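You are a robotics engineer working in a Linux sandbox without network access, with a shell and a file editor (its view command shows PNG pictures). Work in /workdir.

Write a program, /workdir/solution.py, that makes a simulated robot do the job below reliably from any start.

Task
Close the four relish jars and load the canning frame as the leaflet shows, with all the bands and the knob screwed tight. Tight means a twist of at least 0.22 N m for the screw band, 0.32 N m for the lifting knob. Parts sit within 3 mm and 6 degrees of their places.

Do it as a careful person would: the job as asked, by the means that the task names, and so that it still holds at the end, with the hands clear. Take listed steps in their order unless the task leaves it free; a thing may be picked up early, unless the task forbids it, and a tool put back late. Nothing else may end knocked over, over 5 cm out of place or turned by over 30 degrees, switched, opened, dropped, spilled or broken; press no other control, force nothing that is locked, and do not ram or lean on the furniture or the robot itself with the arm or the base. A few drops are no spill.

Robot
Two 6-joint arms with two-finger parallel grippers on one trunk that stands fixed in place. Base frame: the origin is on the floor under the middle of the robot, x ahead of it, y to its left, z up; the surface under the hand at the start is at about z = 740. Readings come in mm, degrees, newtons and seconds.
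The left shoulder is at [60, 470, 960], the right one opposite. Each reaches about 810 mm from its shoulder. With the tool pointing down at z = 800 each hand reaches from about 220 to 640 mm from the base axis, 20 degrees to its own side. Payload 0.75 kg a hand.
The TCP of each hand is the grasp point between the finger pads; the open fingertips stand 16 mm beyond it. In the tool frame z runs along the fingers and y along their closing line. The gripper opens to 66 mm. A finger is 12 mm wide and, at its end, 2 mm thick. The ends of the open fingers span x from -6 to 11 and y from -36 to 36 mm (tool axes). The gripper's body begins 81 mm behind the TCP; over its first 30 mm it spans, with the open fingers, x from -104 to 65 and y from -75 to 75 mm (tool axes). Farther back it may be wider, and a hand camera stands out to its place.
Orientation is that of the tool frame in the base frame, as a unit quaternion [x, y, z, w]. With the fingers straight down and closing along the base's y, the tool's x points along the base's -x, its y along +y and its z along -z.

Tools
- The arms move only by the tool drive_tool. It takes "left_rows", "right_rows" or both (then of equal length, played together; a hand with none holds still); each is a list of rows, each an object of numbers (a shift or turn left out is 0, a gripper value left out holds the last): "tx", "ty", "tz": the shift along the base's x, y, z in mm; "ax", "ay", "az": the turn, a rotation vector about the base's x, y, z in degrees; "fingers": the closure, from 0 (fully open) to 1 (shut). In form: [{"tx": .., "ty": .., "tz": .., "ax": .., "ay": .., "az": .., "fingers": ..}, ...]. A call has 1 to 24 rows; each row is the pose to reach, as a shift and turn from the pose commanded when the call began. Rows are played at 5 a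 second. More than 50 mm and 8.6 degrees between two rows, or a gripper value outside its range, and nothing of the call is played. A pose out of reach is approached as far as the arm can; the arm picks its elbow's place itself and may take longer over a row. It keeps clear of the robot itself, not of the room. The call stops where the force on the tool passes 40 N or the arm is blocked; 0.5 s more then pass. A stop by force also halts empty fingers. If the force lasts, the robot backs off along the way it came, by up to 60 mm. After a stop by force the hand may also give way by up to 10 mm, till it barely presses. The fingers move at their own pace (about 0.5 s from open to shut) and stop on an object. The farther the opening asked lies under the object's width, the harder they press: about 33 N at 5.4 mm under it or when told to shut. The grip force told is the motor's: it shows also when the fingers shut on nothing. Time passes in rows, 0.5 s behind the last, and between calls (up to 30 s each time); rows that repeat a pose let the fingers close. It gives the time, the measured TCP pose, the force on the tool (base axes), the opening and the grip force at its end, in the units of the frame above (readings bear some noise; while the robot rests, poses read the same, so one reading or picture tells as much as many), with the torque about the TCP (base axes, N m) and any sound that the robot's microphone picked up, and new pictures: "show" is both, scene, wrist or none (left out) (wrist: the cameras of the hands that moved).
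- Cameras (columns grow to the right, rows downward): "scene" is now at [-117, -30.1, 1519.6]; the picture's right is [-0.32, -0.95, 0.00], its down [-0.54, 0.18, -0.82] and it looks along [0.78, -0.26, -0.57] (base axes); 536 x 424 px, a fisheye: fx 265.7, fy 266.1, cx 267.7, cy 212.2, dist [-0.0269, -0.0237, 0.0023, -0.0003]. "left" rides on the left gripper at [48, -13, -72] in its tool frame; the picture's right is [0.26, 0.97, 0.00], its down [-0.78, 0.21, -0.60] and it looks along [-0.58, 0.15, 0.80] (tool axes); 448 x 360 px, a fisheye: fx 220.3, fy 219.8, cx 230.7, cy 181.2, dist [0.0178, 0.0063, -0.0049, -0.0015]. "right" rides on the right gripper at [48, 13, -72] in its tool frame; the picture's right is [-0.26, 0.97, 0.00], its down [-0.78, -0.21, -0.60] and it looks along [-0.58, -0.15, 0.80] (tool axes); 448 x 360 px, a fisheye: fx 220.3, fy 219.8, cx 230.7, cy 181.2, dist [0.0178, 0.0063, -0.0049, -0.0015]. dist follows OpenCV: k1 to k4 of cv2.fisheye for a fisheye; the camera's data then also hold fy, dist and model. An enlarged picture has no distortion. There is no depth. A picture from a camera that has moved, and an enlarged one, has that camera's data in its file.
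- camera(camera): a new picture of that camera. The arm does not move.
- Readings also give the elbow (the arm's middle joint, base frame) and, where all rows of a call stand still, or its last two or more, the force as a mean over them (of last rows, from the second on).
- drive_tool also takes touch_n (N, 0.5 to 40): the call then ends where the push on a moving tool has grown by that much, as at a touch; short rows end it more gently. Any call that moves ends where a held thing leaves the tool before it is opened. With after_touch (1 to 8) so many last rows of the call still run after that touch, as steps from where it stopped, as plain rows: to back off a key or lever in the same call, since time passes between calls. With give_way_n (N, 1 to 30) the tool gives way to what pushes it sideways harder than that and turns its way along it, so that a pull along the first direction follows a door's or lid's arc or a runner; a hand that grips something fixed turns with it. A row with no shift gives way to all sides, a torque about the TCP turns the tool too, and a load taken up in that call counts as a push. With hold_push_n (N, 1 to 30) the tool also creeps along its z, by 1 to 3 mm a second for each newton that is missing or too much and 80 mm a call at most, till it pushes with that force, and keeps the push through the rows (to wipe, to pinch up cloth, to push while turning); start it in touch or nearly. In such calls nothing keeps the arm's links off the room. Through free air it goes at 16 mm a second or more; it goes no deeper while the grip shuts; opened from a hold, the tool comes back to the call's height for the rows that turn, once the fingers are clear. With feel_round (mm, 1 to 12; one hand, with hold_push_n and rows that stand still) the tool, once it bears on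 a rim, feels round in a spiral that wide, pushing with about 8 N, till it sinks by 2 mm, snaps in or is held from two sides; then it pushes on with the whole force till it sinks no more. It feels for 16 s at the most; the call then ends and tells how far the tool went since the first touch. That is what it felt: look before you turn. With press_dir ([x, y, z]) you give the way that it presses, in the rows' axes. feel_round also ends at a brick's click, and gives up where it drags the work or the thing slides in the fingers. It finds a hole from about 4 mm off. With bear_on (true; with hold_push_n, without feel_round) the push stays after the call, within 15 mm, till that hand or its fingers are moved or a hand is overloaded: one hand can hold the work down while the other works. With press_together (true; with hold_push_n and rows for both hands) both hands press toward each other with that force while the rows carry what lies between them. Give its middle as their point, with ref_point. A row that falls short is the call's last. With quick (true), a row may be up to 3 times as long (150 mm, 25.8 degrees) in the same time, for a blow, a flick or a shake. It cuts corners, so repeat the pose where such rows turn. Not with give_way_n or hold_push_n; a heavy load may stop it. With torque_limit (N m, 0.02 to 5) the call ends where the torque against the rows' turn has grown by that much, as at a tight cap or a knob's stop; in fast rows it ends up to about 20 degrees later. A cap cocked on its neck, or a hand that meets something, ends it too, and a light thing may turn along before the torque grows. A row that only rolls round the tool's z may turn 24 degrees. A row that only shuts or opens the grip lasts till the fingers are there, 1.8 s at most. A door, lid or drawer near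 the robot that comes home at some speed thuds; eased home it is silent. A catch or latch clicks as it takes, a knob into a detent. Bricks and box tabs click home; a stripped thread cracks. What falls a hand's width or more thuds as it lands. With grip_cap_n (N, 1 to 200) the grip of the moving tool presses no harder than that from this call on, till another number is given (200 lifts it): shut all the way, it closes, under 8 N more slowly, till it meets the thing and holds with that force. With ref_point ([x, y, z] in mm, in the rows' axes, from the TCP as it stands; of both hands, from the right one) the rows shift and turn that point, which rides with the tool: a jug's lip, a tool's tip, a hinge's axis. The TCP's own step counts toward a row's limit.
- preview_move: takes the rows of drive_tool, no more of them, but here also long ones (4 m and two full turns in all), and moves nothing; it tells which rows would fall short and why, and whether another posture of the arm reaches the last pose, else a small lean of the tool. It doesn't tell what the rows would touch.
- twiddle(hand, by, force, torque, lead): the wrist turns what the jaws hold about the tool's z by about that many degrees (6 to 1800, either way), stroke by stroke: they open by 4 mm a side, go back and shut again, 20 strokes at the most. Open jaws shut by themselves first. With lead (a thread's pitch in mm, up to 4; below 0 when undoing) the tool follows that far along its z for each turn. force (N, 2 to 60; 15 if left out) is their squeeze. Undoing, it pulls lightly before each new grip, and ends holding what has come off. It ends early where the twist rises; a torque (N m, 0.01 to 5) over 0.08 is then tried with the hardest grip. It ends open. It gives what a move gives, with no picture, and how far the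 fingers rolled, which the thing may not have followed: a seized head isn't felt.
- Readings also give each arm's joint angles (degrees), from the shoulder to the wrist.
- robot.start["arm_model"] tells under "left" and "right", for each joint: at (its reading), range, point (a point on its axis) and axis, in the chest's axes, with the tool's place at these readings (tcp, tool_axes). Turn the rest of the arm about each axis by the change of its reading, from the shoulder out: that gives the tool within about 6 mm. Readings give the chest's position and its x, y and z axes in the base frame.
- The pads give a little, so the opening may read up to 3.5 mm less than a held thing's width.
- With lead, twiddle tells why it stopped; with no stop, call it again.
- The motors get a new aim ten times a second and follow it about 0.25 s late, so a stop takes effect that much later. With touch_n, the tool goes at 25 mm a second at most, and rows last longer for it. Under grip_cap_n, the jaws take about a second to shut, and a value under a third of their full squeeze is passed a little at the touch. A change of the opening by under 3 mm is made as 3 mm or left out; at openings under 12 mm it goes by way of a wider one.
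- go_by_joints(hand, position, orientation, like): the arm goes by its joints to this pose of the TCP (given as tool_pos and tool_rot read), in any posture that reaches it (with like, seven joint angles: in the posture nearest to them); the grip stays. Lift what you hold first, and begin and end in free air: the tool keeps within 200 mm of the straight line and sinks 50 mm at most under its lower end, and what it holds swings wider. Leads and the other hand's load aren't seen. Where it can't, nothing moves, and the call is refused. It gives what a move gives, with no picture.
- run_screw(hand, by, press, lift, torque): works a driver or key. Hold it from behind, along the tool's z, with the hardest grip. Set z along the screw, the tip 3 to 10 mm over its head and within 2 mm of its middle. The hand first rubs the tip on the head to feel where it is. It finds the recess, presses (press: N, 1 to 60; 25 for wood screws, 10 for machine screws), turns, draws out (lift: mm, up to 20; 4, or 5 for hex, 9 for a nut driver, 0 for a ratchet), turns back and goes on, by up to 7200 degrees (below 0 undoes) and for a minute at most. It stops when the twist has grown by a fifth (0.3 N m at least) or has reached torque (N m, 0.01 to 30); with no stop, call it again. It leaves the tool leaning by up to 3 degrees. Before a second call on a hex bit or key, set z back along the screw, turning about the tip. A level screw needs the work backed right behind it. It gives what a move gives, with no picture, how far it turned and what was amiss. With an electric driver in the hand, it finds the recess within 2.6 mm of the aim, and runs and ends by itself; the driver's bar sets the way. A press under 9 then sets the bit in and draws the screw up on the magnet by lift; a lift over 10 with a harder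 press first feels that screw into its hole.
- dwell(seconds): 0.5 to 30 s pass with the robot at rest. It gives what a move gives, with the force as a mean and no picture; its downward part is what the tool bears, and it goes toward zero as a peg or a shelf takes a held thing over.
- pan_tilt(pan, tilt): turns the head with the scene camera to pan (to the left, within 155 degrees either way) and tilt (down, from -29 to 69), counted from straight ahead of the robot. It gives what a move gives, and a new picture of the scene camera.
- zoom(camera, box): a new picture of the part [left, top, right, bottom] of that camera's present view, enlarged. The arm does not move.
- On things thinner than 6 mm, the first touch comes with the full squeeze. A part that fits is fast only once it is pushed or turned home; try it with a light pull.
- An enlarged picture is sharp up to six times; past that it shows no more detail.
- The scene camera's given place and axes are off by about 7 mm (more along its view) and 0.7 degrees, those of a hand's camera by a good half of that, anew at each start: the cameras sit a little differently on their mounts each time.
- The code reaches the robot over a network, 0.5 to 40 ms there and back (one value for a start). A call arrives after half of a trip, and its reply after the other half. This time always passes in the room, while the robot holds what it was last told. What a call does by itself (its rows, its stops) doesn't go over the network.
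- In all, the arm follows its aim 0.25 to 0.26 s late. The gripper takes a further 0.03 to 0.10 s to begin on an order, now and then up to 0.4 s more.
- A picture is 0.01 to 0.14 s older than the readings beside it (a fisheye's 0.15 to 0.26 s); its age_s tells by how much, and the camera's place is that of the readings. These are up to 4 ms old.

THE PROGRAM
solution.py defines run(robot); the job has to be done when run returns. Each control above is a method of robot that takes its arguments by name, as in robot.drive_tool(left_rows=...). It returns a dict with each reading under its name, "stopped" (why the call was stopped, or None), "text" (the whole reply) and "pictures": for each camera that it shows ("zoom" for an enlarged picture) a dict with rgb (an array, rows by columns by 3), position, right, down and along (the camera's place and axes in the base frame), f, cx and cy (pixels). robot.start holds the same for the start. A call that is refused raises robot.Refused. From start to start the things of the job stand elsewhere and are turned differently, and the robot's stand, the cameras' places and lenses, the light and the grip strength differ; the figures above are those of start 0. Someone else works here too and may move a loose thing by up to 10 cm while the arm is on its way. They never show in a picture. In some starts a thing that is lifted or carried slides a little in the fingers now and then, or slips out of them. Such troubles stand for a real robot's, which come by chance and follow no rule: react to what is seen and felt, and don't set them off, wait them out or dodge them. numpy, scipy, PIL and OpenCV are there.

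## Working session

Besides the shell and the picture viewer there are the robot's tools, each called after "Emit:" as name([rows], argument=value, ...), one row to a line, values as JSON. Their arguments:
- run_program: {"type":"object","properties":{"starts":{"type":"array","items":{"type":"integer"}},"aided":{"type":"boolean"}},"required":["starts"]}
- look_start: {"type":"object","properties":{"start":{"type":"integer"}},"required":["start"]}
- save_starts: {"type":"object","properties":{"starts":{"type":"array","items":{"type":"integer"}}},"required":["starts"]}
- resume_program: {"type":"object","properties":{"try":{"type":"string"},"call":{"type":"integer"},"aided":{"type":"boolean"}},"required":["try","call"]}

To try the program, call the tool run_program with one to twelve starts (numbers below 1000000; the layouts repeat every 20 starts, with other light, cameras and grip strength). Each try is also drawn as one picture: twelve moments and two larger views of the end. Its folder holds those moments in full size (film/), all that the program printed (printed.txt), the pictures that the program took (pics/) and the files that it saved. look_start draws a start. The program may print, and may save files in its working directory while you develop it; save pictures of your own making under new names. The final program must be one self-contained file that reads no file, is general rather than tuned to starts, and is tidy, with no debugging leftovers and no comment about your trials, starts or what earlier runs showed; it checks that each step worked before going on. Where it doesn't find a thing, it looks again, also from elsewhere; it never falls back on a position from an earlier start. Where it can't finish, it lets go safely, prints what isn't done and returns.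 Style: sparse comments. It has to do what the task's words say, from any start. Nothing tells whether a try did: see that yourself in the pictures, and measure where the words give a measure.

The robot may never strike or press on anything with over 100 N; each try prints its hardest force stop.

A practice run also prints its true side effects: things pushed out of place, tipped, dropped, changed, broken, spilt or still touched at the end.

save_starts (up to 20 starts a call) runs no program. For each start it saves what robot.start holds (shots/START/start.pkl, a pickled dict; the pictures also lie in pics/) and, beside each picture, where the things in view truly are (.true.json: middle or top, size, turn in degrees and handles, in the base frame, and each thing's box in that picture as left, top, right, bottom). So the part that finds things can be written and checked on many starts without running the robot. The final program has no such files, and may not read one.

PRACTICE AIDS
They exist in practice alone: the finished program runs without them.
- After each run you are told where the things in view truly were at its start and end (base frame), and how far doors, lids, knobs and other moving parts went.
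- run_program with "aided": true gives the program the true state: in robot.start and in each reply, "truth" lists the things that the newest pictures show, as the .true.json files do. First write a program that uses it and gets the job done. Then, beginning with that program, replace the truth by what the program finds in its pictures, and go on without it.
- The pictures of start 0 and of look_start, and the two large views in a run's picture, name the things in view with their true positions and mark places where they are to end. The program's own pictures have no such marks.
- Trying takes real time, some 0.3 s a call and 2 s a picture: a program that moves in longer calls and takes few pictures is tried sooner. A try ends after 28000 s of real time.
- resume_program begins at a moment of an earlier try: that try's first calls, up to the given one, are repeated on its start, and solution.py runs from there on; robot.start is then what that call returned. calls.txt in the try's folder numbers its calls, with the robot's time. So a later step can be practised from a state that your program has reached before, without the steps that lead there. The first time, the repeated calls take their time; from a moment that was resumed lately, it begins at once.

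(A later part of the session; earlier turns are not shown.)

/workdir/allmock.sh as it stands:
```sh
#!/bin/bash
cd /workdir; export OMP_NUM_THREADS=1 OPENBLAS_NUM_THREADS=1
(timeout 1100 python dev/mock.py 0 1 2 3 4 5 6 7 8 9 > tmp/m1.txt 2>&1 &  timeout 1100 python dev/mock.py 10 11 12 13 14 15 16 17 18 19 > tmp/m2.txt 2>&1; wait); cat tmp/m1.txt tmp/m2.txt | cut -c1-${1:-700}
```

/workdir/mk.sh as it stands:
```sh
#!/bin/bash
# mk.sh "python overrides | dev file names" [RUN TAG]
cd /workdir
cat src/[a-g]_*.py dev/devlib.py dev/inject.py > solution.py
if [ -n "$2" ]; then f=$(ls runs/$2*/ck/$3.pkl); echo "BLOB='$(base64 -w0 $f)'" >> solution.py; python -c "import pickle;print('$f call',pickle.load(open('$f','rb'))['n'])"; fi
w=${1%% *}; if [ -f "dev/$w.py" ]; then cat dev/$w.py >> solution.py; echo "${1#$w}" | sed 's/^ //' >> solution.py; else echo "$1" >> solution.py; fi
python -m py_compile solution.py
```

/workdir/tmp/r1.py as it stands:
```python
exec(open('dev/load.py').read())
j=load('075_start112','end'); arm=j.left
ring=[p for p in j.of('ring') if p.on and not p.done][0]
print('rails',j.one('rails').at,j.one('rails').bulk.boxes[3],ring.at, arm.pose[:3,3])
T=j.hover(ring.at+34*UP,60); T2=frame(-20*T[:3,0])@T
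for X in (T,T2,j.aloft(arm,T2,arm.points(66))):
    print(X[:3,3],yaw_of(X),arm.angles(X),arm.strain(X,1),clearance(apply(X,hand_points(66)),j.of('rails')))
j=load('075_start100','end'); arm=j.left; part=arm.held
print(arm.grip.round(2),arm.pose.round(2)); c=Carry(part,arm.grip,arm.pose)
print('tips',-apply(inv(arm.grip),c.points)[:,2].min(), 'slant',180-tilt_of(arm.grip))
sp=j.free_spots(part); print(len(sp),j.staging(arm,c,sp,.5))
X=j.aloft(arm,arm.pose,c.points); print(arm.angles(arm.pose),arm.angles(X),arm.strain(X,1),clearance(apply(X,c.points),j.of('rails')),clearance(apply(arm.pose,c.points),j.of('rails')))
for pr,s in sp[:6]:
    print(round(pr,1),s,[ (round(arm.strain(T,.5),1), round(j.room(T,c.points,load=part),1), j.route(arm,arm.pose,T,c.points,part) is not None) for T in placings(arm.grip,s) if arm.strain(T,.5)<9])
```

```bash
cd /workdir && cat src/b_shapes.py; cat dev/mock.py
```

```text
# ---------------------------------------------------------------- the parts' shapes

GROUND, METAL, FLANK, GLASS, BLUE, YELLOW, RED, WHITE, GOLD, BLACK, SHADE, WOOD, MIRROR = range(13)
COLOURS = np.array([(1, 1, 1), (1.2, 1.1, 1.08), (.9, .85, .85), (1.12, 1.25, 1.18), (.35, .48, .8), (1.35, 1.1, .3),
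                    (1.35, .45, .35), (1.9, 1.8, 1.7), (1.15, .88, .35), (.33, .3, .3), (.5, .5, .48), (1.2, .85, .55),
                    (.6, .6, .6)])


def circle(r, z, x=0.0, y=0.0, n=72):
    a = (np.arange(n) + .5) * 2 * np.pi / n
    c, s = np.cos(a), np.sin(a)
    return np.c_[x + r * c, y + r * s, np.full(n, z)], np.c_[-s, c, 0 * a]


def segment(a, b, n):
    a, b = np.array(a, float), np.array(b, float)
    return a + np.outer((np.arange(n) + .5) / n, b - a), np.tile(unit(b - a), (n, 1))


def flanks(eye, r, z0, z1, n):
    """The two outlines of an upright cylinder as seen from the eye."""
    spread = np.degrees(np.arccos(min(1.0, r / max(norm(eye[:2]), 1e-6))))
    sides = [r * heading(bearing(eye) + s * spread) for s in (-1, 1)]
    return [segment(p + z0 * UP, p + z1 * UP, n) for p in sides]


def fourfold(curves):
    turns = [rot((0, 0, 90 * k)).T for k in range(4)]
    return [(P @ R, D @ R) for R in turns for P, D in curves]


class Shape:
    """Edges and materials of a part; its origin is the middle of its underside."""
    GRAIN = 0.2

    def __init__(self, radius, height, sections, curves, cylinders=(), solid=None):
        self.radius, self.height, self.cylinders, self.solid = radius, height, cylinders, solid
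        self.curves = curves
        self.grid = np.zeros((int(height / self.GRAIN) + 3, int(radius / self.GRAIN) + 3), np.uint8)
        for material, outline in sections:
            if len(outline) == 4 and np.isscalar(outline[0]):
                r0, r1, z0, z1 = outline
                outline = [(r0, z0), (r1, z0), (r1, z1), (r0, z1)]
            corners = np.round((np.array(outline) / self.GRAIN + (0, 1)) * 16).astype(np.int32)
            cv2.fillPoly(self.grid, [corners], material, shift=4)

    def edges(self, eye):
        curves = self.curves + [c for wall in self.cylinders for c in flanks(eye, *wall)]
        return np.vstack([c[0] for c in curves]), np.vstack([c[1] for c in curves])

    def material(self, P):
        rows = np.clip(P[..., 2] / self.GRAIN + 1.5, 0, self.grid.shape[0] - 1).astype(int)
        cols = np.minimum(np.hypot(P[..., 0], P[..., 1]) / self.GRAIN + .5, self.grid.shape[1] - 1).astype(int)
        found = self.grid[rows, cols]
        if self.solid:
            found = np.maximum(found, self.solid(P[..., 0], np.abs(P[..., 1]), P[..., 2]))
        return found


def square(half, z, n=24):
    return fourfold([segment((half, -half, z), (half, half, z), n)])


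def hub(r, z0, z1):
    return [(FLANK, (4.7, r, z0, z1)), (METAL, [(4.7, z1), (r, z1), (7, z1 - 3)]),
            (SHADE, [(0, z0), (5.4, z0), (5.4, z1 - 1.2), (4.6, z1 - .5), (4.1, z1 - 1.2), (4.1, z0 + 1), (0, z0 + 1)])]


def base_solid(x, y, z):
    out = np.maximum(np.abs(x), y)
    return BLUE * ((out < 85) & (z > 0) & (z < 15.5) & ((z < 4) | (out > 82)))


def plate_solid(x, y, z):
    inset = np.minimum(81 - np.maximum(np.abs(x), y), np.hypot(np.abs(x) - PITCH, y - PITCH) - 28.8)
    return np.where(inset < 30 - z, FLANK, METAL) * ((inset > 0) & (z > 28) & (z < 30) & (np.hypot(x, y) > 4.6))


def cross_solid(x, y, z):
    inset = np.minimum(83.3 - np.maximum(np.abs(x), y), 8 - np.minimum(np.abs(x), y))
    return np.where(inset < 3 - z, FLANK, METAL) * ((inset > 0) & (z > 0) & (z < 3) & (np.hypot(x, y) > 5))


def rails_solid(x, y, z):
    return WOOD * ((np.abs(np.abs(x) - 11) < 3) & (y < 144) & (z > 0) & (z < 8))


def leaflet_solid(x, y, z):
    return WHITE * ((np.abs(x - z / 6 - 2) < 2) & (y < 214) & (z > 0) & (z < 300))


def finger_shape(gap):
    """Both fingers, with the origin between their tips."""
    tip = np.array([(-2, 0, 0), (8.5, 0, 0), (8.5, .1, 0), (-2, .1, 0)])
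    root = np.array([(-13.5, 2.9, -36), (19.1, 2.9, -36), (16.2, 13.9, -36), (-13.5, 13.9, -36)])

    def solid(x, y, z):
        t = -z / 36
        across = (y - gap / 2 - 2.9 * t) / (.1 + 10.9 * np.maximum(t, 0))
        return BLACK * ((t > 0) & (t < 1.6) & (across > 0) & (across < 1) & (x > -2 - 11.5 * t)
                        & (x < 8.5 + (10.6 - 2.9 * across) * t))

    curves = []
    for mirror in ((1, 1, 1), (1, -1, 1)):
        a, b = ((P + (0, gap / 2, 0)) * mirror for P in (tip, root))
        curves += [segment(a[k], b[k], 20) for k in range(4)] + [segment(a[k], a[k + 1], 6) for k in (0, 2)]
    return Shape(80, 1, [], curves, solid=solid)


PITCH = 41.0
SQUARE = ("base", "plate", "cross")
# Parts that may land upside down, and the height about which they then look much the same.
TUMBLING = {"lid": 9.0, "band": 9.5, "knob": 15.7}
SHAPES = {
    "base": Shape(121, 118, [(MIRROR, [(0, 4), (4, 4), (4, 116), (3, 118), (0, 118)]),
                             (METAL, [(0, 115), (3, 118), (0, 118)])],
                  square(85, 0, 40) + square(85, 15.5, 40) + fourfold([segment((85, 85, 0), (85, 85, 15.5), 3)])
                  + [circle(3, 118, n=12)], [(4, 30, 115, 14)], base_solid),
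    "plate": Shape(115, 50, hub(9.9, 30, 50), square(81, 28) + square(81, 30)
                   + [circle(r, 49.7, n=30) for r in (4.7, 9.8)]
                   + fourfold([circle(28.8, z, PITCH, PITCH, 36) for z in (28, 30)]),
                   [(9.9, 30, 50, 6)], plate_solid),
    "jar": Shape(29, 75, [(GLASS, [(0, 0), (28.2, 0), (28.2, 54.3), (23.7, 65), (23.7, 71.4), (19.3, 71.4),
                                   (19.3, 75), (17.05, 75), (17.05, 50), (0, 50)]),
                          (YELLOW, (27.2, 28.2, 4, 52.5)), (SHADE, (17.05, 17.65, 66.2, 74.4)),
                          (YELLOW, (0, 17.75, 40, 66.2))],
                 [circle(*c) for c in ((28.2, 4), (28.2, 52.5), (28.2, 54.3), (23.7, 71.4), (17.05, 74.4),
                                       (16.9, 66.2), (19.3, 74.4))], [(28.2, 6, 52.5, 14), (23.7, 65, 71.4, 3)]),
    "ring": Shape(24, 4, [(RED, (19.7, 23.6, 0, 4))], [circle(r, z) for r in (19.7, 23.6) for z in (.4, 3.6)]),
    "lid": Shape(24, 12, [(WHITE, [(0, 0), (16, 0), (16, 6.5), (23.4, 6.5), (23.4, 11.5), (22.7, 12), (0, 12)])],
                 [circle(23.4, 6.5), circle(23.4, 11.5)], [(23.4, 6.5, 11.5, 3)]),
    "band": Shape(28, 19, [(GOLD, [(24, 0), (26.8, 0), (26.8, 18.4), (26.3, 19), (17.85, 19), (17.85, 16.5),
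                                   (24, 16.5)]), (SHADE, (0, 23.8, 0, .5))],
                  [circle(*c) for c in ((26.8, .2), (26.8, 18.4), (17.85, 18.6), (17.85, 16.5))],
                  [(26.8, 0, 18.4, 8)]),
    "cross": Shape(90, 18, hub(12, 0, 18),
                   fourfold([segment((14, y, z), (83.3, y, z), 14) for y in (-8, 8) for z in (0, 3)]
                            + [segment((83.3, -8, z), (83.3, 8, z), 4) for z in (0, 3)])
                   + [circle(r, 17.7, n=40) for r in (4.7, 11.9)], [(12, 4, 17, 6)], cross_solid),
    "knob": Shape(20, 24, [(BLACK, [(0, 0), (9.5, 0), (9.5, 12), (18.2, 12), (18.2, 19.5), (14.8, 24), (0, 24)])],
                  [circle(9.5, 0, n=40), circle(18.2, 12), circle(18.2, 19.5), circle(14.8, 24)],
                  [(18.2, 12, 19.5, 5), (9.5, 0, 12, 4)]),
    "rails": Shape(145, 8, [], [segment((x, -144, z), (x, 144, z), 60) for x in (-14, -8, 8, 14) for z in (0, 8)]
                   + [segment((x - 3, y, 8), (x + 3, y, 8), 10) for x in (-11, 11) for y in (-144, 144)],
                   solid=rails_solid),
    "leaflet": Shape(215, 60, [], [segment((0, -214, 0), (0, 214, 0), 30)]
                     + [segment((0, y, 0), (10, y, 60), 20) for y in (-214, 214)], solid=leaflet_solid),
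}


# ---------------------------------------------------------------- keeping clear

class Bulk:
    """The room a thing takes: upright tubes (r0, r1, z0, z1) and boxes (two corners)."""

    def __init__(self, tubes=(), boxes=()):
        self.tubes, self.boxes = tubes, np.array(boxes, float).reshape(-1, 2, 3)
        self.radius = max([t[1] for t in tubes] + [norm(np.abs(b[:, :2]).max(0)) for b in self.boxes])
        rims = [circle(r, z, n=int(r) + 6)[0] for _, r, *heights in tubes for z in heights]
        self.points = np.vstack(rims + [lattice(*b, 12) for b in self.boxes if b[1, 2] < 40] + [(0, 0, 0)])

    def distance(self, P, enough):
        """The least signed distance of the points, given as three rows, unless that is more than enough."""
        low, high = P.min(1) - max(enough, 0), P.max(1) + max(enough, 0)
        gaps = [np.maximum(a[:, None] - P, P - b[:, None]) for a, b in self.boxes if (a < high).all() and (b > low).all()]
        for r0, r1, z0, z1 in self.tubes:
            if z1 > low[2]:
                r = np.sqrt(P[0] ** 2 + P[1] ** 2)
                gaps.append(np.array([np.maximum(r - r1, r0 - r if r0 else -r1), np.maximum(z0 - P[2], P[2] - z1)]))
        for gap in gaps:
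            deepest = gap.max(0).min()
            enough = min(enough, deepest if deepest < 0 else np.sqrt(np.square(np.maximum(gap, 0)).sum(0).min()))
        return float(enough)


def lattice(low, high, step):
    ticks = [np.linspace(a, b, int(np.ceil((b - a) / step)) + 1) for a, b in zip(low, high)]
    return np.stack(np.meshgrid(*ticks), -1).reshape(-1, 3)


@lru_cache(maxsize=None)
def hand_points(opening):
    """Points on the fingers, the camera and the gripper's body, in the tool's frame."""
    depth = (-81, -45, -20, 16)
    fingers = []
    for z in np.linspace(-81, 16, 21):
        x0, x1, y0, y1 = (np.interp(z, depth, v) for v in ((-32, -28, -14, -2.5), (32, 29, 19, 9), (3, 3, 2.5, 0),
                                                           (36, 23, 14, 1.5)))
        fingers.append(lattice((x0, y0, z), (x1, y1, z), 8) + (0, opening / 2, 0))
    fingers = np.vstack(fingers)
    return np.vstack([fingers, fingers * (1, -1, 1), lattice((32, -32, -81), (66, 32, -62), 10),
                      lattice((-38, -76, -81), (38, 76, -81), 10), lattice((-106, -28, -81), (-38, 28, -81), 10),
                      lattice((-40, -76, -115), (66, 76, -115), 30), lattice((-122, -28, -145), (-122, 28, -100), 30),
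                      lattice((-40, -40, -230), (40, 40, -160), 80)])


def furniture(right, left):
    """The rails, the wall, and the leaflet that leans on it between these two edges."""
    return Bulk([], [[(x - 3, -144, 0), (x + 3, 144, 8)] for x in (-11, 11)] + [[(366, -1500, 0), (600, 1500, 900)]]
                + [[(294 + z / 6.5, right, z), (400, left, z + 52)] for z in range(0, 300, 50)])


# The rails are the landmark of the table: its top, the leaflet and the wall are given from their middle.
TOP = np.array([(-80, -630), (370, 470)])
BULKS = {
    "base": Bulk([(0, 4.1, 0, 118)], [[(-85, -85, 0), (85, 85, 15.5)]]),
    "plate": Bulk([(0, 9.9, 30, 50)], [[(-81, -81, 0), (81, 81, 30)]]),
    "jar": Bulk([(0, 28.2, 0, 57), (0, 23.7, 57, 75)]),
    "ring": Bulk([(19.7, 23.6, 0, 4)]),
    "lid": Bulk([(0, 16.5, 0, 6), (0, 23.4, 6, 12)]),
    "band": Bulk([(0, 26.8, 0, 19)]),
    "cross": Bulk([(0, 12, 0, 18)], [[(-83.3, -8, 0), (83.3, 8, 3)], [(-8, -83.3, 0), (8, 83.3, 3)]]),
    "knob": Bulk([(0, 9.5, 0, 12), (0, 18.2, 12, 24)]),
    "rails": furniture(-400, 220),
}


def clearance(P, parts, enough=40.0):
    """How far these points stay from the parts, up to a distance that is enough."""
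    P = np.ascontiguousarray(P.T)
    low, high = P[:2].min(1), P[:2].max(1)
    middles = np.reshape([part.at[:2] for part in parts], (-1, 2))
    for part, away in zip(parts, np.linalg.norm(np.clip(middles, low, high) - middles, axis=1)):
        if away < part.bulk.radius + enough + 20:
            enough = part.bulk.distance(part.pose[:3, :3].T @ (P - part.at[:, None]), enough)
    return enough
import os,glob,json,pickle,sys,time,traceback
for f in sorted(glob.glob('src/[a-g]_*.py')): exec(open(f).read())
exec(open('dev/util.py').read())
V=len(sys.argv)==2 and not os.environ.get('Q'); ROUGH=float(os.environ.get('ROUGH',0)); UPTO=os.environ.get('UPTO')
L=[]; TR=[]
judge=lambda:0
def note(tag,*a):
    if V and tag in('fetch','drag','trouble'): print(tag,*a)
    if tag=='fetch': L.append(f"{a[0][0]}{'' if a[3] else a[2][0].upper()}{a[4].lean:.0f}")
    if tag=='drag': L.append(f"DRAG{a[2][0]}{a[3].lean:.0f}>{norm((a[0]+a[1])[:2]-(60,470)):.0f}")
    if tag=='trouble' and 'no way' in str(a[0]):
        tb=a[0].__traceback__
        while tb.tb_next: tb=tb.tb_next
        v=tb.tb_frame.f_locals; arm=v['arm']
        L.append(str([(k,X[:3,3].round(),arm.angles(X)[0][3:].round(),round(arm.angles(X)[1]),round(clearance(apply(X,v['points']),v['self'].of('rails'),9))) for k,X in(('from',arm.pose),('start',v['start']),('end',v['end']),('T',v['T']))]).replace('array','')+str([f.name for f in traceback.extract_tb(a[0].__traceback__)][2:]))
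    if tag=='checkpoint' and a[0]==UPTO: raise SystemError
    if tag=='trouble' and 'moved' in str(a[0]): L.append('~'+str(a[0]).split()[0]); return
    if tag=='trouble':
        L.append(f'!!{a[0]}')
        if not ROUGH or sum('!!' in x for x in L)>3: L.append('FAILED'); raise SystemError
class MArm(Arm):
    def follow(s,path,rest=1,fingers=None):
        if fingers is not None: s.gap=66*(1-fingers)
        for T in path:
            if s.strain(T,1)==np.inf: L.append(f'?reach{s.angles(T)[0][3:].round()},{s.angles(T)[1]:.0f}'); break
        for T in path[:-3]:
            if s.job.dragging or traceback.extract_stack()[-3].name=='take': break
            O=[p for p in s.job.parts if p is not s.held and not(s.held and s.held.kind in('plate','cross','knob') and p.kind=='base') and not (s.held and s.held.kind=='jar' and p.kind in('plate',))]
            c=[(clearance(apply(T,s.points()),[p],5),p.kind) for p in O]
            if min(c)[0]<-.5 and V: print('HIT',s.held and s.held.kind,path.index(T) if 0 else [T is X for X in path].index(True),len(path),T[:3,3],(T@s.grip)[:3,3],[(p.kind,p.at,round(clearance(apply(T,hand_points(round(s.gap))),[p],5))) for p in O if clearance(apply(T,s.points()),[p],5)<0])
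            if min(c)[0]<-.5: L.append(f'?hit:{min(c)[1]}{min(c)[0]:.0f}:{traceback.extract_stack()[-2].name}/{traceback.extract_stack()[-3].name}'); break
        if s.held and len(path)>4 and traceback.extract_stack()[-2].name in('travel','draw_near'):
            P=np.array([apply(T@s.grip,(0,0,0)) for T in [s.pose]+list(path)]); TR.append((s.held.kind,P,topview(s.job,f'{s.side} {s.held.kind}')))
            if P[:,2].max()>885 and s.held.kind in('jar',) or np.median(P[:,2])>885 and len(P)>22: L.append(f'^high:{s.held.kind}')
        s.pose=path[-1]
    def jump(s,T): s.pose=T
    def settle(s,p,*a): s.pose=frame(p-s.at)@s.pose
    def lower(s,p,*a):
        p=p.copy(); n=traceback.extract_stack()[-2].name; p[2]+={'set_down':7,'push_home':5,'touch':5}.get(n,0); s.settle(p); return True
    def bear(s,*a): pass
    wiggle=relax=nudge=load=bear
    def steps_for(s,*a): return 0
    twist=.5
    def held_down(s): return True
    def set_fingers(s,o,*a):
        s.gap=o or HOLDS[s.job.kind].gap; s.job.dragging=(o==0 and s.job.kind=='base')
class MJob(Job):
    dragging=False
    def look(s,*a,**k): pass
    def check_grip(s,arm): arm.held.pose=arm.pose@arm.grip; return 0
    def fits(s,part):
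        P=apply(part.pose,part.bulk.points); low,high=s.top
        return clearance(P,[p for p in s.parts if p not in s.stack(part)])>12 and (P[:,:2]>low+10).all() and (P[:,:2]<high-10).all() and min(norm((part.at-a.shoulder)[:2]) for a in s.arms)<735
    def close_on(s,arm,part,*a):
        s.kind=part.kind
        if rng.random()<.08*ROUGH and part.at[2]<741 and part.kind!='ring':
            for _ in range(30):
                M=frame(part.at)@standing(*rng.uniform(40,100)*heading(rng.uniform(0,360)),rng.normal(0,15))@frame(-part.at); s.shift(part,M)
                if s.fits(part): raise Trouble(part.kind+' moved')
                s.shift(part,inv(M))
        return super().close_on(arm,part,*a)
    def drag(s,*a):
        done=super().drag(*a)
        if done and ROUGH:
            b=s.one('base'); M=frame(b.at)@standing(*rng.normal(0,4,2),0,rng.normal(0,7))@frame(-b.at); s.shift(b,M)
            if clearance(apply(b.pose,b.bulk.points),[p for p in s.parts if p not in s.stack(b)])<0: s.shift(b,inv(M))
        return done
    def grip_to_turn(s,part): s.kind=part.kind; super().grip_to_turn(part)
    def place_jar(s):
        k=sum(p.done for p in s.of('jar'))
        if os.environ.get('FALL') and k==seed//20%4 and not hasattr(s,'fell'):
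            s.drag(40); s.fell=1; jar=s.candidates('jar',s.one('base').at+(0,200,0))[0]; B=s.one('base').pose; O=[p for p in s.parts if p is not jar]; mode=os.environ['FALL']
            for _ in range(2000):
                a=rng.uniform(0,360); side=rng.choice([90,180]); Rr=rot({'lie':90,'tilt':rng.uniform(35,52),'stand':0}[mode]*heading(a))
                if mode=='lie': c=apply(B,rot((0,0,90*rng.integers(4)))@(rng.uniform(110,170),rng.uniform(-110,110),28.2)); ok=(c-B[:3,3])@(-.6,.8,0)>0
                elif mode=='stand': c=apply(B,(*rng.uniform(-75,75,2),73.6)); ok=True
                else: c=apply(B,(*HOLES[rng.integers(4)],53))+Rr[:,2]*(14,14,0); ok=True
                jar.pose=frame(c-Rr[:,2]*37.5,Rr); P=apply(jar.pose,jar.bulk.points); low,high=s.top
                if ok and clearance(P,[p for p in O if mode=='lie' or p.kind!='plate'])>-.5 and (c[:2]>low+30).all() and (c[:2]<high-30).all(): break
            jar.fallen=True; jar.level=jar.at[2]; L.append(f'FELL{apply(inv(B),c)[:2].round()}r{norm((c-s.left.shoulder)[:2]):.0f}h{wrap(bearing(Rr[:,2])-bearing(c-s.left.shoulder)):.0f}')
        super().place_jar()
    tries=0
    def misfit(s,part,*a,**k):
        return np.zeros(3),UP
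    def compare(s,*a,**k): return 1
    def survey(s,*a): 
        for a in s.arms: s.park(a)
    def turn(s,part,*a):
        s.left.pose=s.left.pose@frame(R=rot((0,0,2*STROKE)))
        for t in range(0,360,30):
            c=clearance(apply(s.left.pose@frame(R=rot((0,0,t))),hand_points(53)),s.of('rails'),5)
            if c<4: L.append(f'?sweep{c:.0f}'); break
        part.level=TABLE+LEVELS[part.kind]
    def let_go(s,part): s.left.gap=HOLDS[part.kind].opening-3; s.left.pose=up(s.left.pose,24); part.pose=upright(part.pose,part.level)
    def twist_band(s,band,side): s.left.pose=up(s.left.pose,20); return .4
class R: pass
for seed in map(int,sys.argv[1:]):
    n=seed%20
    r=R(); r.start=pickle.load(open(f'shots/{n}/start.pkl','rb'))
    T=[]
    for f in glob.glob(f'shots/{n}/pics/*.true.json'):
        d=json.load(open(f)); d=d if isinstance(d,list) else d.get('things',d)
        for p in truth_parts([t for t in d if t['name'] in KIND]):
            if all(norm(p.at-q.at)>2 for q in T): T.append(p)
    j=MJob(r); j.left,j.right=j.arms=tuple(MArm(r,s) for s in('left','right'))
    for a in j.arms: a.job=j; a.parked=True
    m=np.mean([p.at for p in T if p.kind=='ring'],0); c=[p.at for p in T if p.kind=='cross'][0]
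    rails=Part('rails',standing(round((m[0]-425)/50)*50+425,m[1]-8)); j.parts=[rails]+T
    LEAF={18:-65,19:-76,3:-95,5:-79,7:-94,8:-57,0:-81,1:-114,10:-65,11:-126,14:-76,15:-96}; mid=LEAF.get(n,-90)
    for f in sorted(glob.glob('runs/*/ck/begun.pkl')):
        if f>'runs/064' and int(f.split('start')[1].split('/')[0])%20==n:
            d=pickle.load(open(f,'rb')); e=np.mean([p['pose'][:3,3] for p in d['parts'] if p['kind']=='ring'],0)-m
            rails.pose=standing(*([p['pose'][:3,3] for p in d['parts'] if p['kind']=='rails'][0]-e)[:2])
            if d.get('leaflet'): mid=np.mean(d['leaflet'][0])
    if n==3: rails.pose=standing(425,100)
    rails.bulk=furniture(mid-219,mid+219)
    rng=np.random.default_rng(n)
    for p in T:
        if p.kind=='ring' and p.tilt>3: p.pose=nudged(up(p.pose,5),np.r_[0,0,0,0,p.tilt*np.sign(p.at[0]-rails.at[0]),0])
    for f in sorted(glob.glob('runs/*/ck/begun.pkl')):
        if f>'runs/064' and int(f.split('start')[1].split('/')[0])%20==n:
            d=pickle.load(open(f,'rb'))
            if len(d['parts'])==21:
                j.parts=[Part(p['kind'],p['pose']) for p in d['parts']]; j.one('rails').bulk=rails.bulk
    for k,cnt in j.COUNTS.items():
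        while len(j.of(k))<cnt:
            p=Part(k,standing(*(rails.at[:2]+rng.uniform((-25,-560),(300,-200)))))
            if clearance(apply(p.pose,BULKS[k].points),j.parts)>22 and norm(p.at[:2]-(60,-470))<705: j.parts.append(p)
    L.clear(); t=time.time(); rng=np.random.default_rng(seed)
    if ROUGH:
        for p in j.parts:
            if p.kind!='rails': p.pose=frame((*rng.normal(0,1.5,2),0))@p.pose
    a=topview(j,str(n))
    try:
        for a_ in j.arms[::-1]*(not ROUGH):
            a_.picture=lambda: a_.pose
            L.append('sw'+','.join(f"{norm((X[:3,3]-a_.shoulder)[:2]):.0f}" for X in list(j.sweep(a_))))
        if not os.environ.get('DRY'): j.work()
    except SystemError: pass
    print(seed,rails.at[:2].round(),f'{time.time()-t:.0f}s',' '.join(L),j.one('base').at[:2].round(),flush=True)
    ims=[]
    for k,P,im in TR:
        for p in P: cv2.circle(im,(int((690-p[1])*.42),int((850-p[0])*.42)),2,(0,160,0) if p[2]<772 else (0,160,255) if p[2]<805 else (0,0,255),-1)
        ims.append(im[30:230,20:-40])
    ims=[im for im,t in zip(ims,TR) if t[0] in('plate','jar')][:12]; TR.clear()
    if ims: ims+=[ims[0]*0]*(-len(ims)%4); cv2.imwrite(f'tmp/tr{n}.png',np.vstack([np.hstack(ims[i:i+4]) for i in range(0,len(ims),4)]))
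    cv2.imwrite(f'tmp/lay{n}a.png',a); cv2.imwrite(f'tmp/lay{n}b.png',topview(j,str(n)))
```

```bash
cd /workdir && cat src/a_geom.py | head -130; export OMP_NUM_THREADS=1; timeout 300 python tmp/r1.py
```

```text
from collections import Counter
from contextlib import suppress
from functools import lru_cache
from itertools import islice
from typing import NamedTuple

import cv2
import numpy as np
from numpy.linalg import inv
from scipy.optimize import least_squares
from scipy.sparse import csr_matrix
from scipy.sparse.csgraph import dijkstra
from scipy.spatial import KDTree
from scipy.spatial.transform import Rotation

TABLE = 740.0
UP = np.array([0.0, 0.0, 1.0])


# ---------------------------------------------------------------- geometry

def rot(vector):
    return cv2.Rodrigues(np.radians(np.array(vector, float)))[0]


def rotvec(R):
    return np.degrees(Rotation.from_matrix(R).as_rotvec())


def frame(p=(0, 0, 0), R=None):
    T = np.eye(4)
    T[:3, 3] = p
    if R is not None:
        T[:3, :3] = R
    return T


def standing(x, y, z=TABLE, yaw=0.0):
    return frame((x, y, z), rot((0, 0, yaw)))


def up(T, height):
    return frame(T[:3, 3] + height * UP, T[:3, :3])


def apply(T, P):
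    return np.asarray(P, float) @ T[:3, :3].T + T[:3, 3]


def placed(poses, P):
    """Each point in each pose."""
    return np.moveaxis(poses[:, :3, :3] @ P.T + poses[:, :3, 3:], 2, 0)


def unit(v):
    return v / np.maximum(np.linalg.norm(v, axis=-1, keepdims=True), 1e-9)


def norm(v):
    return float(np.linalg.norm(v))


def nudged(T, step):
    """The frame shifted (mm) and turned about its origin (degrees), in outer axes."""
    return frame(T[:3, 3] + step[:3], rot(step[3:]) @ T[:3, :3])


def offset(T, origin):
    return np.r_[T[:3, 3] - origin[:3, 3], rotvec(T[:3, :3] @ origin[:3, :3].T)]


def yaw_of(T):
    return float(np.degrees(np.arctan2(T[1, 0] - T[0, 1], T[0, 0] + T[1, 1])))


def upright(T, z):
    return standing(T[0, 3], T[1, 3], z, yaw_of(T))


def tilt_of(T):
    return float(np.degrees(np.arccos(np.clip(T[2, 2], -1, 1))))


def wrap(angle, period=360.0):
    return (angle + period / 2) % period - period / 2


def bearing(v):
    return float(np.degrees(np.arctan2(v[1], v[0])))


def heading(angle):
    return np.array([np.cos(np.radians(angle)), np.sin(np.radians(angle)), 0.0])


def line(start, end, shift, turn):
    """Poses from just after start up to end, in steps no longer than these."""
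    way = offset(end, start)
    n = int(max(1, np.ceil(norm(way[:3]) / shift), np.ceil(norm(way[3:]) / turn)))
    return [nudged(start, way * k / n) for k in range(1, n + 1)]


def mileage(points):
    return np.r_[0, np.cumsum(np.linalg.norm(np.diff(points, axis=0), axis=1))]


def roundabout(points):
    """How much longer a line of points is than a straight one."""
    return mileage(points)[-1] - norm(points[-1] - points[0])


def resampled(points, n):
    """So many points at even steps along a line of points, from just after its start."""
    covered = mileage(points)
    return np.transpose([np.interp(np.arange(1, n + 1) / n * covered[-1], covered, c) for c in points.T])


def pointing(facing, lean=0.0, roll=0.0):
    """The tool's axes: fingers down, leaning toward that bearing, and rolled about themselves."""
    return rot((0, 0, facing)) @ rot((0, 180 - lean, 0)) @ rot((0, 0, roll))


def camera_pose(picture):
    axes = np.array([picture["right"], picture["down"], picture["along"]]).T
    return frame(picture["position"], Rotation.from_matrix(axes).as_matrix())
rails [327.8  52.  740. ] [[ 294.  -299.1    0. ]
 [ 400.   138.9   52. ]] [548.3 329.3 818. ] [ 420.6  386.1 1013.8]
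[551.2 328.6 868. ] 0.0 (array([-16.1,  48. ,  60.8,   0. ,  71.2,  -1.1]), 522.3954030480127) 1.594375876401924e-05 17.355647518217552
[570.5 323.4 868. ] 0.0 (array([-16. ,  52.3,  53.1,   0. ,  74.7,  -1. ]), 541.9765780982377) 1.3839470107205274e-05 -1.9607171118162796
[570.5 323.4 904. ] 0.0 (array([-16. ,  50.4,  49.4,   0. ,  80.2,  -1. ]), 550.2782217090415) 1.3839470107205218e-05 -1.9631178353311043
[[ -0.3  -0.3   0.9 -38.9]
 [ -0.7   0.7   0.   -0.1]
 [ -0.6  -0.6  -0.5  34.5]
 [  0.    0.    0.    1. ]] [[ -0.1  -1.   -0.  515.9]
 [ -1.    0.1  -0.2 267.2]
 [  0.2   0.   -1.  836.3]
 [  0.    0.    0.    1. ]]
tips 5.962211164313075 slant 60.361614741217664
123 (np.float64(2.040817984571969), array([[ -0.1,  -1. ,  -0.2, 516. ],
       [ -0.5,   0.3,  -0.8, 471.6],
       [  0.9,   0. ,  -0.5, 796.8],
       [  0. ,   0. ,   0. ,   1. ]]))
(array([ -20.3,   46.6,   70.4,  -10.6,   60.9, -100.6]), 494.89251443116643) (array([ -20.3,   39.3,   60.2,   -9.4,   78.2, -103.9]), 524.0667148531809) 0.5065416285990811 40.0 40.0
1.1 [513.  461.2 740. ] [(np.float64(2.1), np.float64(-3.0), False), (np.float64(1.4), np.float64(-3.0), False), (np.float64(1.0), np.float64(-3.0), False), (np.float64(0.8), np.float64(-3.0), False), (np.float64(1.1), np.float64(-3.0), False), (np.float64(0.9), np.float64(-3.0), False), (np.float64(0.8), np.float64(-3.0), True), (np.float64(1.1), np.float64(-3.0), True), (np.float64(1.5), np.float64(-3.0), True), (np.float64(2.1), np.float64(-3.0), True)]
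1.2 [547.7 461.2 740. ] [(np.float64(2.0), np.float64(-3.0), False), (np.float64(1.4), np.float64(-3.0), False), (np.float64(1.1), np.float64(-3.0), False), (np.float64(1.1), np.float64(-3.0), False), (np.float64(1.0), np.float64(-3.0), True), (np.float64(1.1), np.float64(-3.0), True), (np.float64(1.5), np.float64(-3.0), True), (np.float64(2.1), np.float64(-3.0), True)]
1.2 [582.5 461.2 740. ] [(np.float64(2.0), np.float64(-3.0), False), (np.float64(1.4), np.float64(-3.0), False), (np.float64(1.1), np.float64(-3.0), False), (np.float64(1.1), np.float64(-3.0), True), (np.float64(1.5), np.float64(-3.0), True), (np.float64(2.0), np.float64(-3.0), True)]
1.5 [530.4 443.4 740. ] [(np.float64(1.9), np.float64(-3.0), False), (np.float64(1.4), np.float64(-3.0), False), (np.float64(1.0), np.float64(-3.0), False), (np.float64(0.8), np.float64(-3.0), False), (np.float64(2.0), np.float64(-3.0), False), (np.float64(0.9), np.float64(-3.0), True), (np.float64(1.1), np.float64(-3.0), True), (np.float64(1.6), np.float64(-3.0), True), (np.float64(2.3), np.float64(-3.0), True)]
1.6 [495.6 443.4 740. ] [(np.float64(1.9), np.float64(-3.0), False), (np.float64(1.3), np.float64(-3.0), False), (np.float64(1.0), np.float64(-3.0), False), (np.float64(0.7), np.float64(-3.0), False), (np.float64(0.5), np.float64(-3.0), False), (np.float64(0.6), np.float64(-3.0), False), (np.float64(0.8), np.float64(-3.0), True), (np.float64(1.1), np.float64(-3.0), True), (np.float64(1.6), np.float64(-3.0), True), (np.float64(2.3), np.float64(-3.0), True)]
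1.6 [565.1 443.4 740. ] [(np.float64(2.8), np.float64(-3.0), False), (np.float64(1.9), np.float64(-3.0), False), (np.float64(1.4), np.float64(-3.0), False), (np.float64(1.1), np.float64(-3.0), False), (np.float64(1.8), np.float64(-3.0), True), (np.float64(1.2), np.float64(-3.0), True), (np.float64(1.5), np.float64(-3.0), True), (np.float64(2.2), np.float64(-3.0), True)]
```

```bash
cd /workdir && ./allmock.sh 330
```

```text
0 [424.  50.] 69s sw480,420,570,560,400,500 sw480,420,570,560,400,500 DRAGl40>668 p30 DRAGl30>539 j0 j0 DRAGl0>454 jL10 j0 jL35 j0 DRAGl0>448 r0 r0 r0 r0 rL15 r0 rL25 r0 lR15 l25 lR15 l25 lR15 l25 lR15 l25 bR15 b25 bR15 b25 bR15 b25 bR15 b25 cR15 cL30 c10 kR15 kL25 k0 [491. 348.]
1 [425.  -4.] 58s sw480,420,570,560,400,500 sw480,420,570,560,400,500 DRAGr25>713 p45 DRAGl40>612 j0 j10 j30 j25 DRAGl20>475 r0 r0 r0 r0 rL20 r0 rR20 rL25 r0 lR15 l25 lR15 l25 lR15 l25 lR15 l25 bR15 b25 bR15 b25 bR15 b25 bR15 b25 cR20 cL25 c10 kR40 kL10 k0 [516. 338.]
2 [424.  50.] 67s sw480,420,570,560,400,500 sw480,420,570,560,400,500 p35 DRAGl35>565 j0 j0 DRAGl0>532 j10 DRAGl0>472 jL30 j0 DRAGl0>468 r0 r0 r0 rL25 r0 lR15 l20 lR15 l25 lR15 l20 lR15 l20 bR15 b20 bR15 b25 bR20 b20 bR15 b25 cR20 cL30 c10 kR15 kL25 k0 [517. 371.]
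3 [425. 100.] 53s sw480,420,570,560,400,500 sw480,420,570,560,400,500 DRAGl40>668 p30 DRAGl35>514 j0 j0 j0 jL40 j0 DRAGl0>470 r0 r0 r0 rL25 r0 lR20 l15 lR15 l25 lR15 l25 lR15 l25 bR15 b25 bR15 b25 bR15 b25 bR15 b25 cR25 cL30 c10 kR35 kL10 k0 [529. 432.]
4 [424. 149.] 48s sw480,420,570,560,400,500 sw480,420,570,560,400,500 p30 DRAGl30>524 j0 j0 DRAGl0>468 jL15 j0 jL40 j0 rL25 r0 r0 r0 rL10 r0 r0 lR25 l15 lR25 l15 lR30 l15 lR25 l15 b25 bR0 b15 bR0 b15 bR10 b15 cR35 cL20 c10 kR0 kL15 k0 [524. 405.]
5 [424. 199.] 34s sw480,420,570,560,400,500 sw480,420,570,560,400,500 DRAGl15>586 p10 DRAGl10>513 j0 j0 j0 DRAGl0>472 j0 rL25 r0 rL10 r0 rL25 r0 r0 r0 l15 lR0 l10 lR10 l10 lR0 l10 b25 bR10 b10 bR0 b10 bR0 b10 cR40 c10 kR25 k0 [531. 440.]
6 [374.  99.] 28s sw480,420,545,560,400,500 sw480,420,545,535,400,500 DRAGl30>623 p15 DRAGl15>512 j0 j0 DRAGl0>472 j0 jL10 j0 DRAGl0>462 r0 r0 r0 r0 rL10 r0 lR0 l20 lR0 l20 lR0 l20 lR0 l20 bR10 b15 bR0 b20 bR0 b20 bR0 b20 cR20 c10 kR35 k0 [510. 369.]
7 [424. 145.] 42s sw480,420,570,560,400,500 sw480,420,570,560,400,500 DRAGl25>625 p15 DRAGl25>543 j0 j0 DRAGl0>474 jL15 j0 jL35 j0 r0 r0 r0 r0 r0 r0 r0 l20 lR0 l15 lR0 l15 lR0 l15 bR0 b15 bR0 b15 bR30 b15 bR10 b15 cR30 cL20 c10 kR10 kL15 k0 [534. 450.]
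8 [424.  -4.] 84s sw480,420,570,560,400,500 sw480,420,570,560,400,500 DRAGr30>712 p45 DRAGl40>561 j0 j0 j15 DRAGl10>467 jL35 j0 r0 r0 rL10 r0 rL15 r0 rR15 rL20 r0 lR15 l20 lR15 l20 lR15 l20 lR15 l20 bR15 b20 bR25 b15 bR15 b20 bR15 b20 cR15 cL30 c10 kR15 kL20 k0 [505. 328.]
9 [424.  47.] 68s sw480,420,570,560,400,500 sw480,420,570,560,400,500 p40 DRAGl40>566 j0 DRAGl0>530 j0 j0 DRAGl0>471 jL25 j0 r0 r0 r0 r0 r0 rL30 r0 lR15 l20 lR15 l25 lR15 l20 lR30 l10 bR15 b20 bR15 b25 bR15 b20 bR15 b25 cR25 cL35 c10 kR15 kL25 k0 [515. 348.]
10 [425. 146.] 34s sw480,420,570,560,400,500 sw480,420,570,560,400,500 DRAGl25>612 p15 DRAGl10>543 j0 j0 DRAGl0>489 j0 jL10 j0 DRAGl0>469 r0 rL25 r0 r0 r0 r0 l15 lR35 l10 lR0 l15 lR10 l15 bR10 b15 bR0 b15 bR0 b15 bR0 b15 cR40 c10 kR0 kL15 k0 [526. 411.]
11 [324.  49.] 37s sw480,420,470,385,400,500 sw480,420,470,560,400,500 DRAGr15>600 p10 DRAGl15>471 j0 j0 j0 j0 DRAGl0>437 r0 r0 rL15 r0 r0 r0 r0 lR0 l10 lR0 l10 lR0 l10 lR0 l10 bR0 b10 bR0 b10 bR0 b10 bR0 b10 cR10 c10 kR10 k0 [478. 342.]
12 [325.  49.] 33s sw480,420,470,535,400,500 sw480,420,470,560,400,500 DRAGr15>620 p15 DRAGl15>507 j0 j0 j0 j0 DRAGl0>454 r0 r0 r0 r0 rR10 r0 lR0 l10 lR0 l10 lR0 l10 lR0 l10 bR0 b10 bR0 b10 bR0 b10 bR0 b10 cR15 c10 kR10 k0 [495. 340.]
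13 [374.  99.] 31s sw480,420,545,560,400,500 sw480,420,545,460,400,500 DRAGr30>622 p15 DRAGl30>505 j0 j0 j0 DRAGl0>470 jL15 j0 DRAGl0>462 r0 r0 r0 r0 r0 lR15 l10 l20 lR0 l20 lR0 l20 bR0 b20 bR0 b20 bR15 b10 bR0 b20 cR30 c10 kR0 kL20 k0 [509. 359.]
14 [324.  -4.] 39s sw480,420,470,410,400,500 sw480,420,470,560,400,500 DRAGr0>658 p25 DRAGl30>469 j0 j0 j0 j0 DRAGl0>434 r0 r0 rL10 r0 rR10 r0 lR0 l10 lR0 l10 lR0 l10 lR0 l10 bR0 b10 bR0 b10 bR0 b10 bR0 b10 cR15 c10 kR10 k0 [471. 330.]
15 [424.  99.] 64s sw480,420,570,560,400,500 sw480,420,570,560,400,500 DRAGl45>648 p25 DRAGl30>583 j0 j0 j15 j25 DRAGl10>555 DRAGl0>475 r0 r0 r0 r0 rL10 r0 l25 lR20 l20 lR20 l20 lR20 l20 bR20 b20 bR20 b20 bR20 b20 bR20 b20 cR25 cL30 c10 kR10 kL25 k0 [535. 462.]
16 [374.  50.] 41s sw480,420,545,510,400,500 sw480,420,545,560,400,500 DRAGl25>644 p20 DRAGl20>525 j0 j0 j0 DRAGl0>471 jL10 j0 DRAGl0>461 r0 r0 r0 r0 r0 rL20 r0 lR10 l15 lR10 l15 lR10 l15 lR10 l15 bR10 b15 bR10 b15 bR10 b15 bR10 b15 cR20 c10 kR25 k0 [509. 369.]
17 [425.  47.] 63s sw480,420,570,560,400,500 sw480,420,570,560,400,500 DRAGr40>706 p45 DRAGl40>572 j0 j0 DRAGl0>470 j0 jL35 j0 r0 r0 r0 r0 r0 r0 rL25 r0 lR15 l25 lR15 l20 lR15 l20 lR15 l25 bR15 b25 bR25 b15 bR15 b20 bR15 b25 cR25 cL35 c10 kR15 kL25 k0 [510. 332.]
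18 [425.  41.] 75s sw480,420,570,560,400,500 sw480,420,570,560,400,500 p40 DRAGl40>531 j0 j0 DRAGl0>470 jL25 j0 jL40 j0 r0 r0 r0 r0 rL25 r0 lR15 l20 lR15 l20 lR15 l25 lR15 l25 bR15 b20 bR15 b20 bR15 b25 bR15 b25 cR20 cL35 c10 kR15 kL20 k0 [510. 334.]
19 [374.  96.] 38s sw480,420,545,560,400,500 sw480,420,545,485,400,500 DRAGl20>608 p15 DRAGl10>507 j0 j0 DRAGl0>465 j0 j0 r0 r0 r0 rL25 r0 r0 l20 lR0 l20 lR0 l20 lR0 l20 bR15 b10 bR15 b10 bR0 b20 bR0 b20 cR20 c10 kR0 kL20 k0 [505. 335.]
```

```bash
cd /workdir && cp -r src tmp/src_076 && ./mk.sh "G['max']=14"
```

```text
(no output)
```

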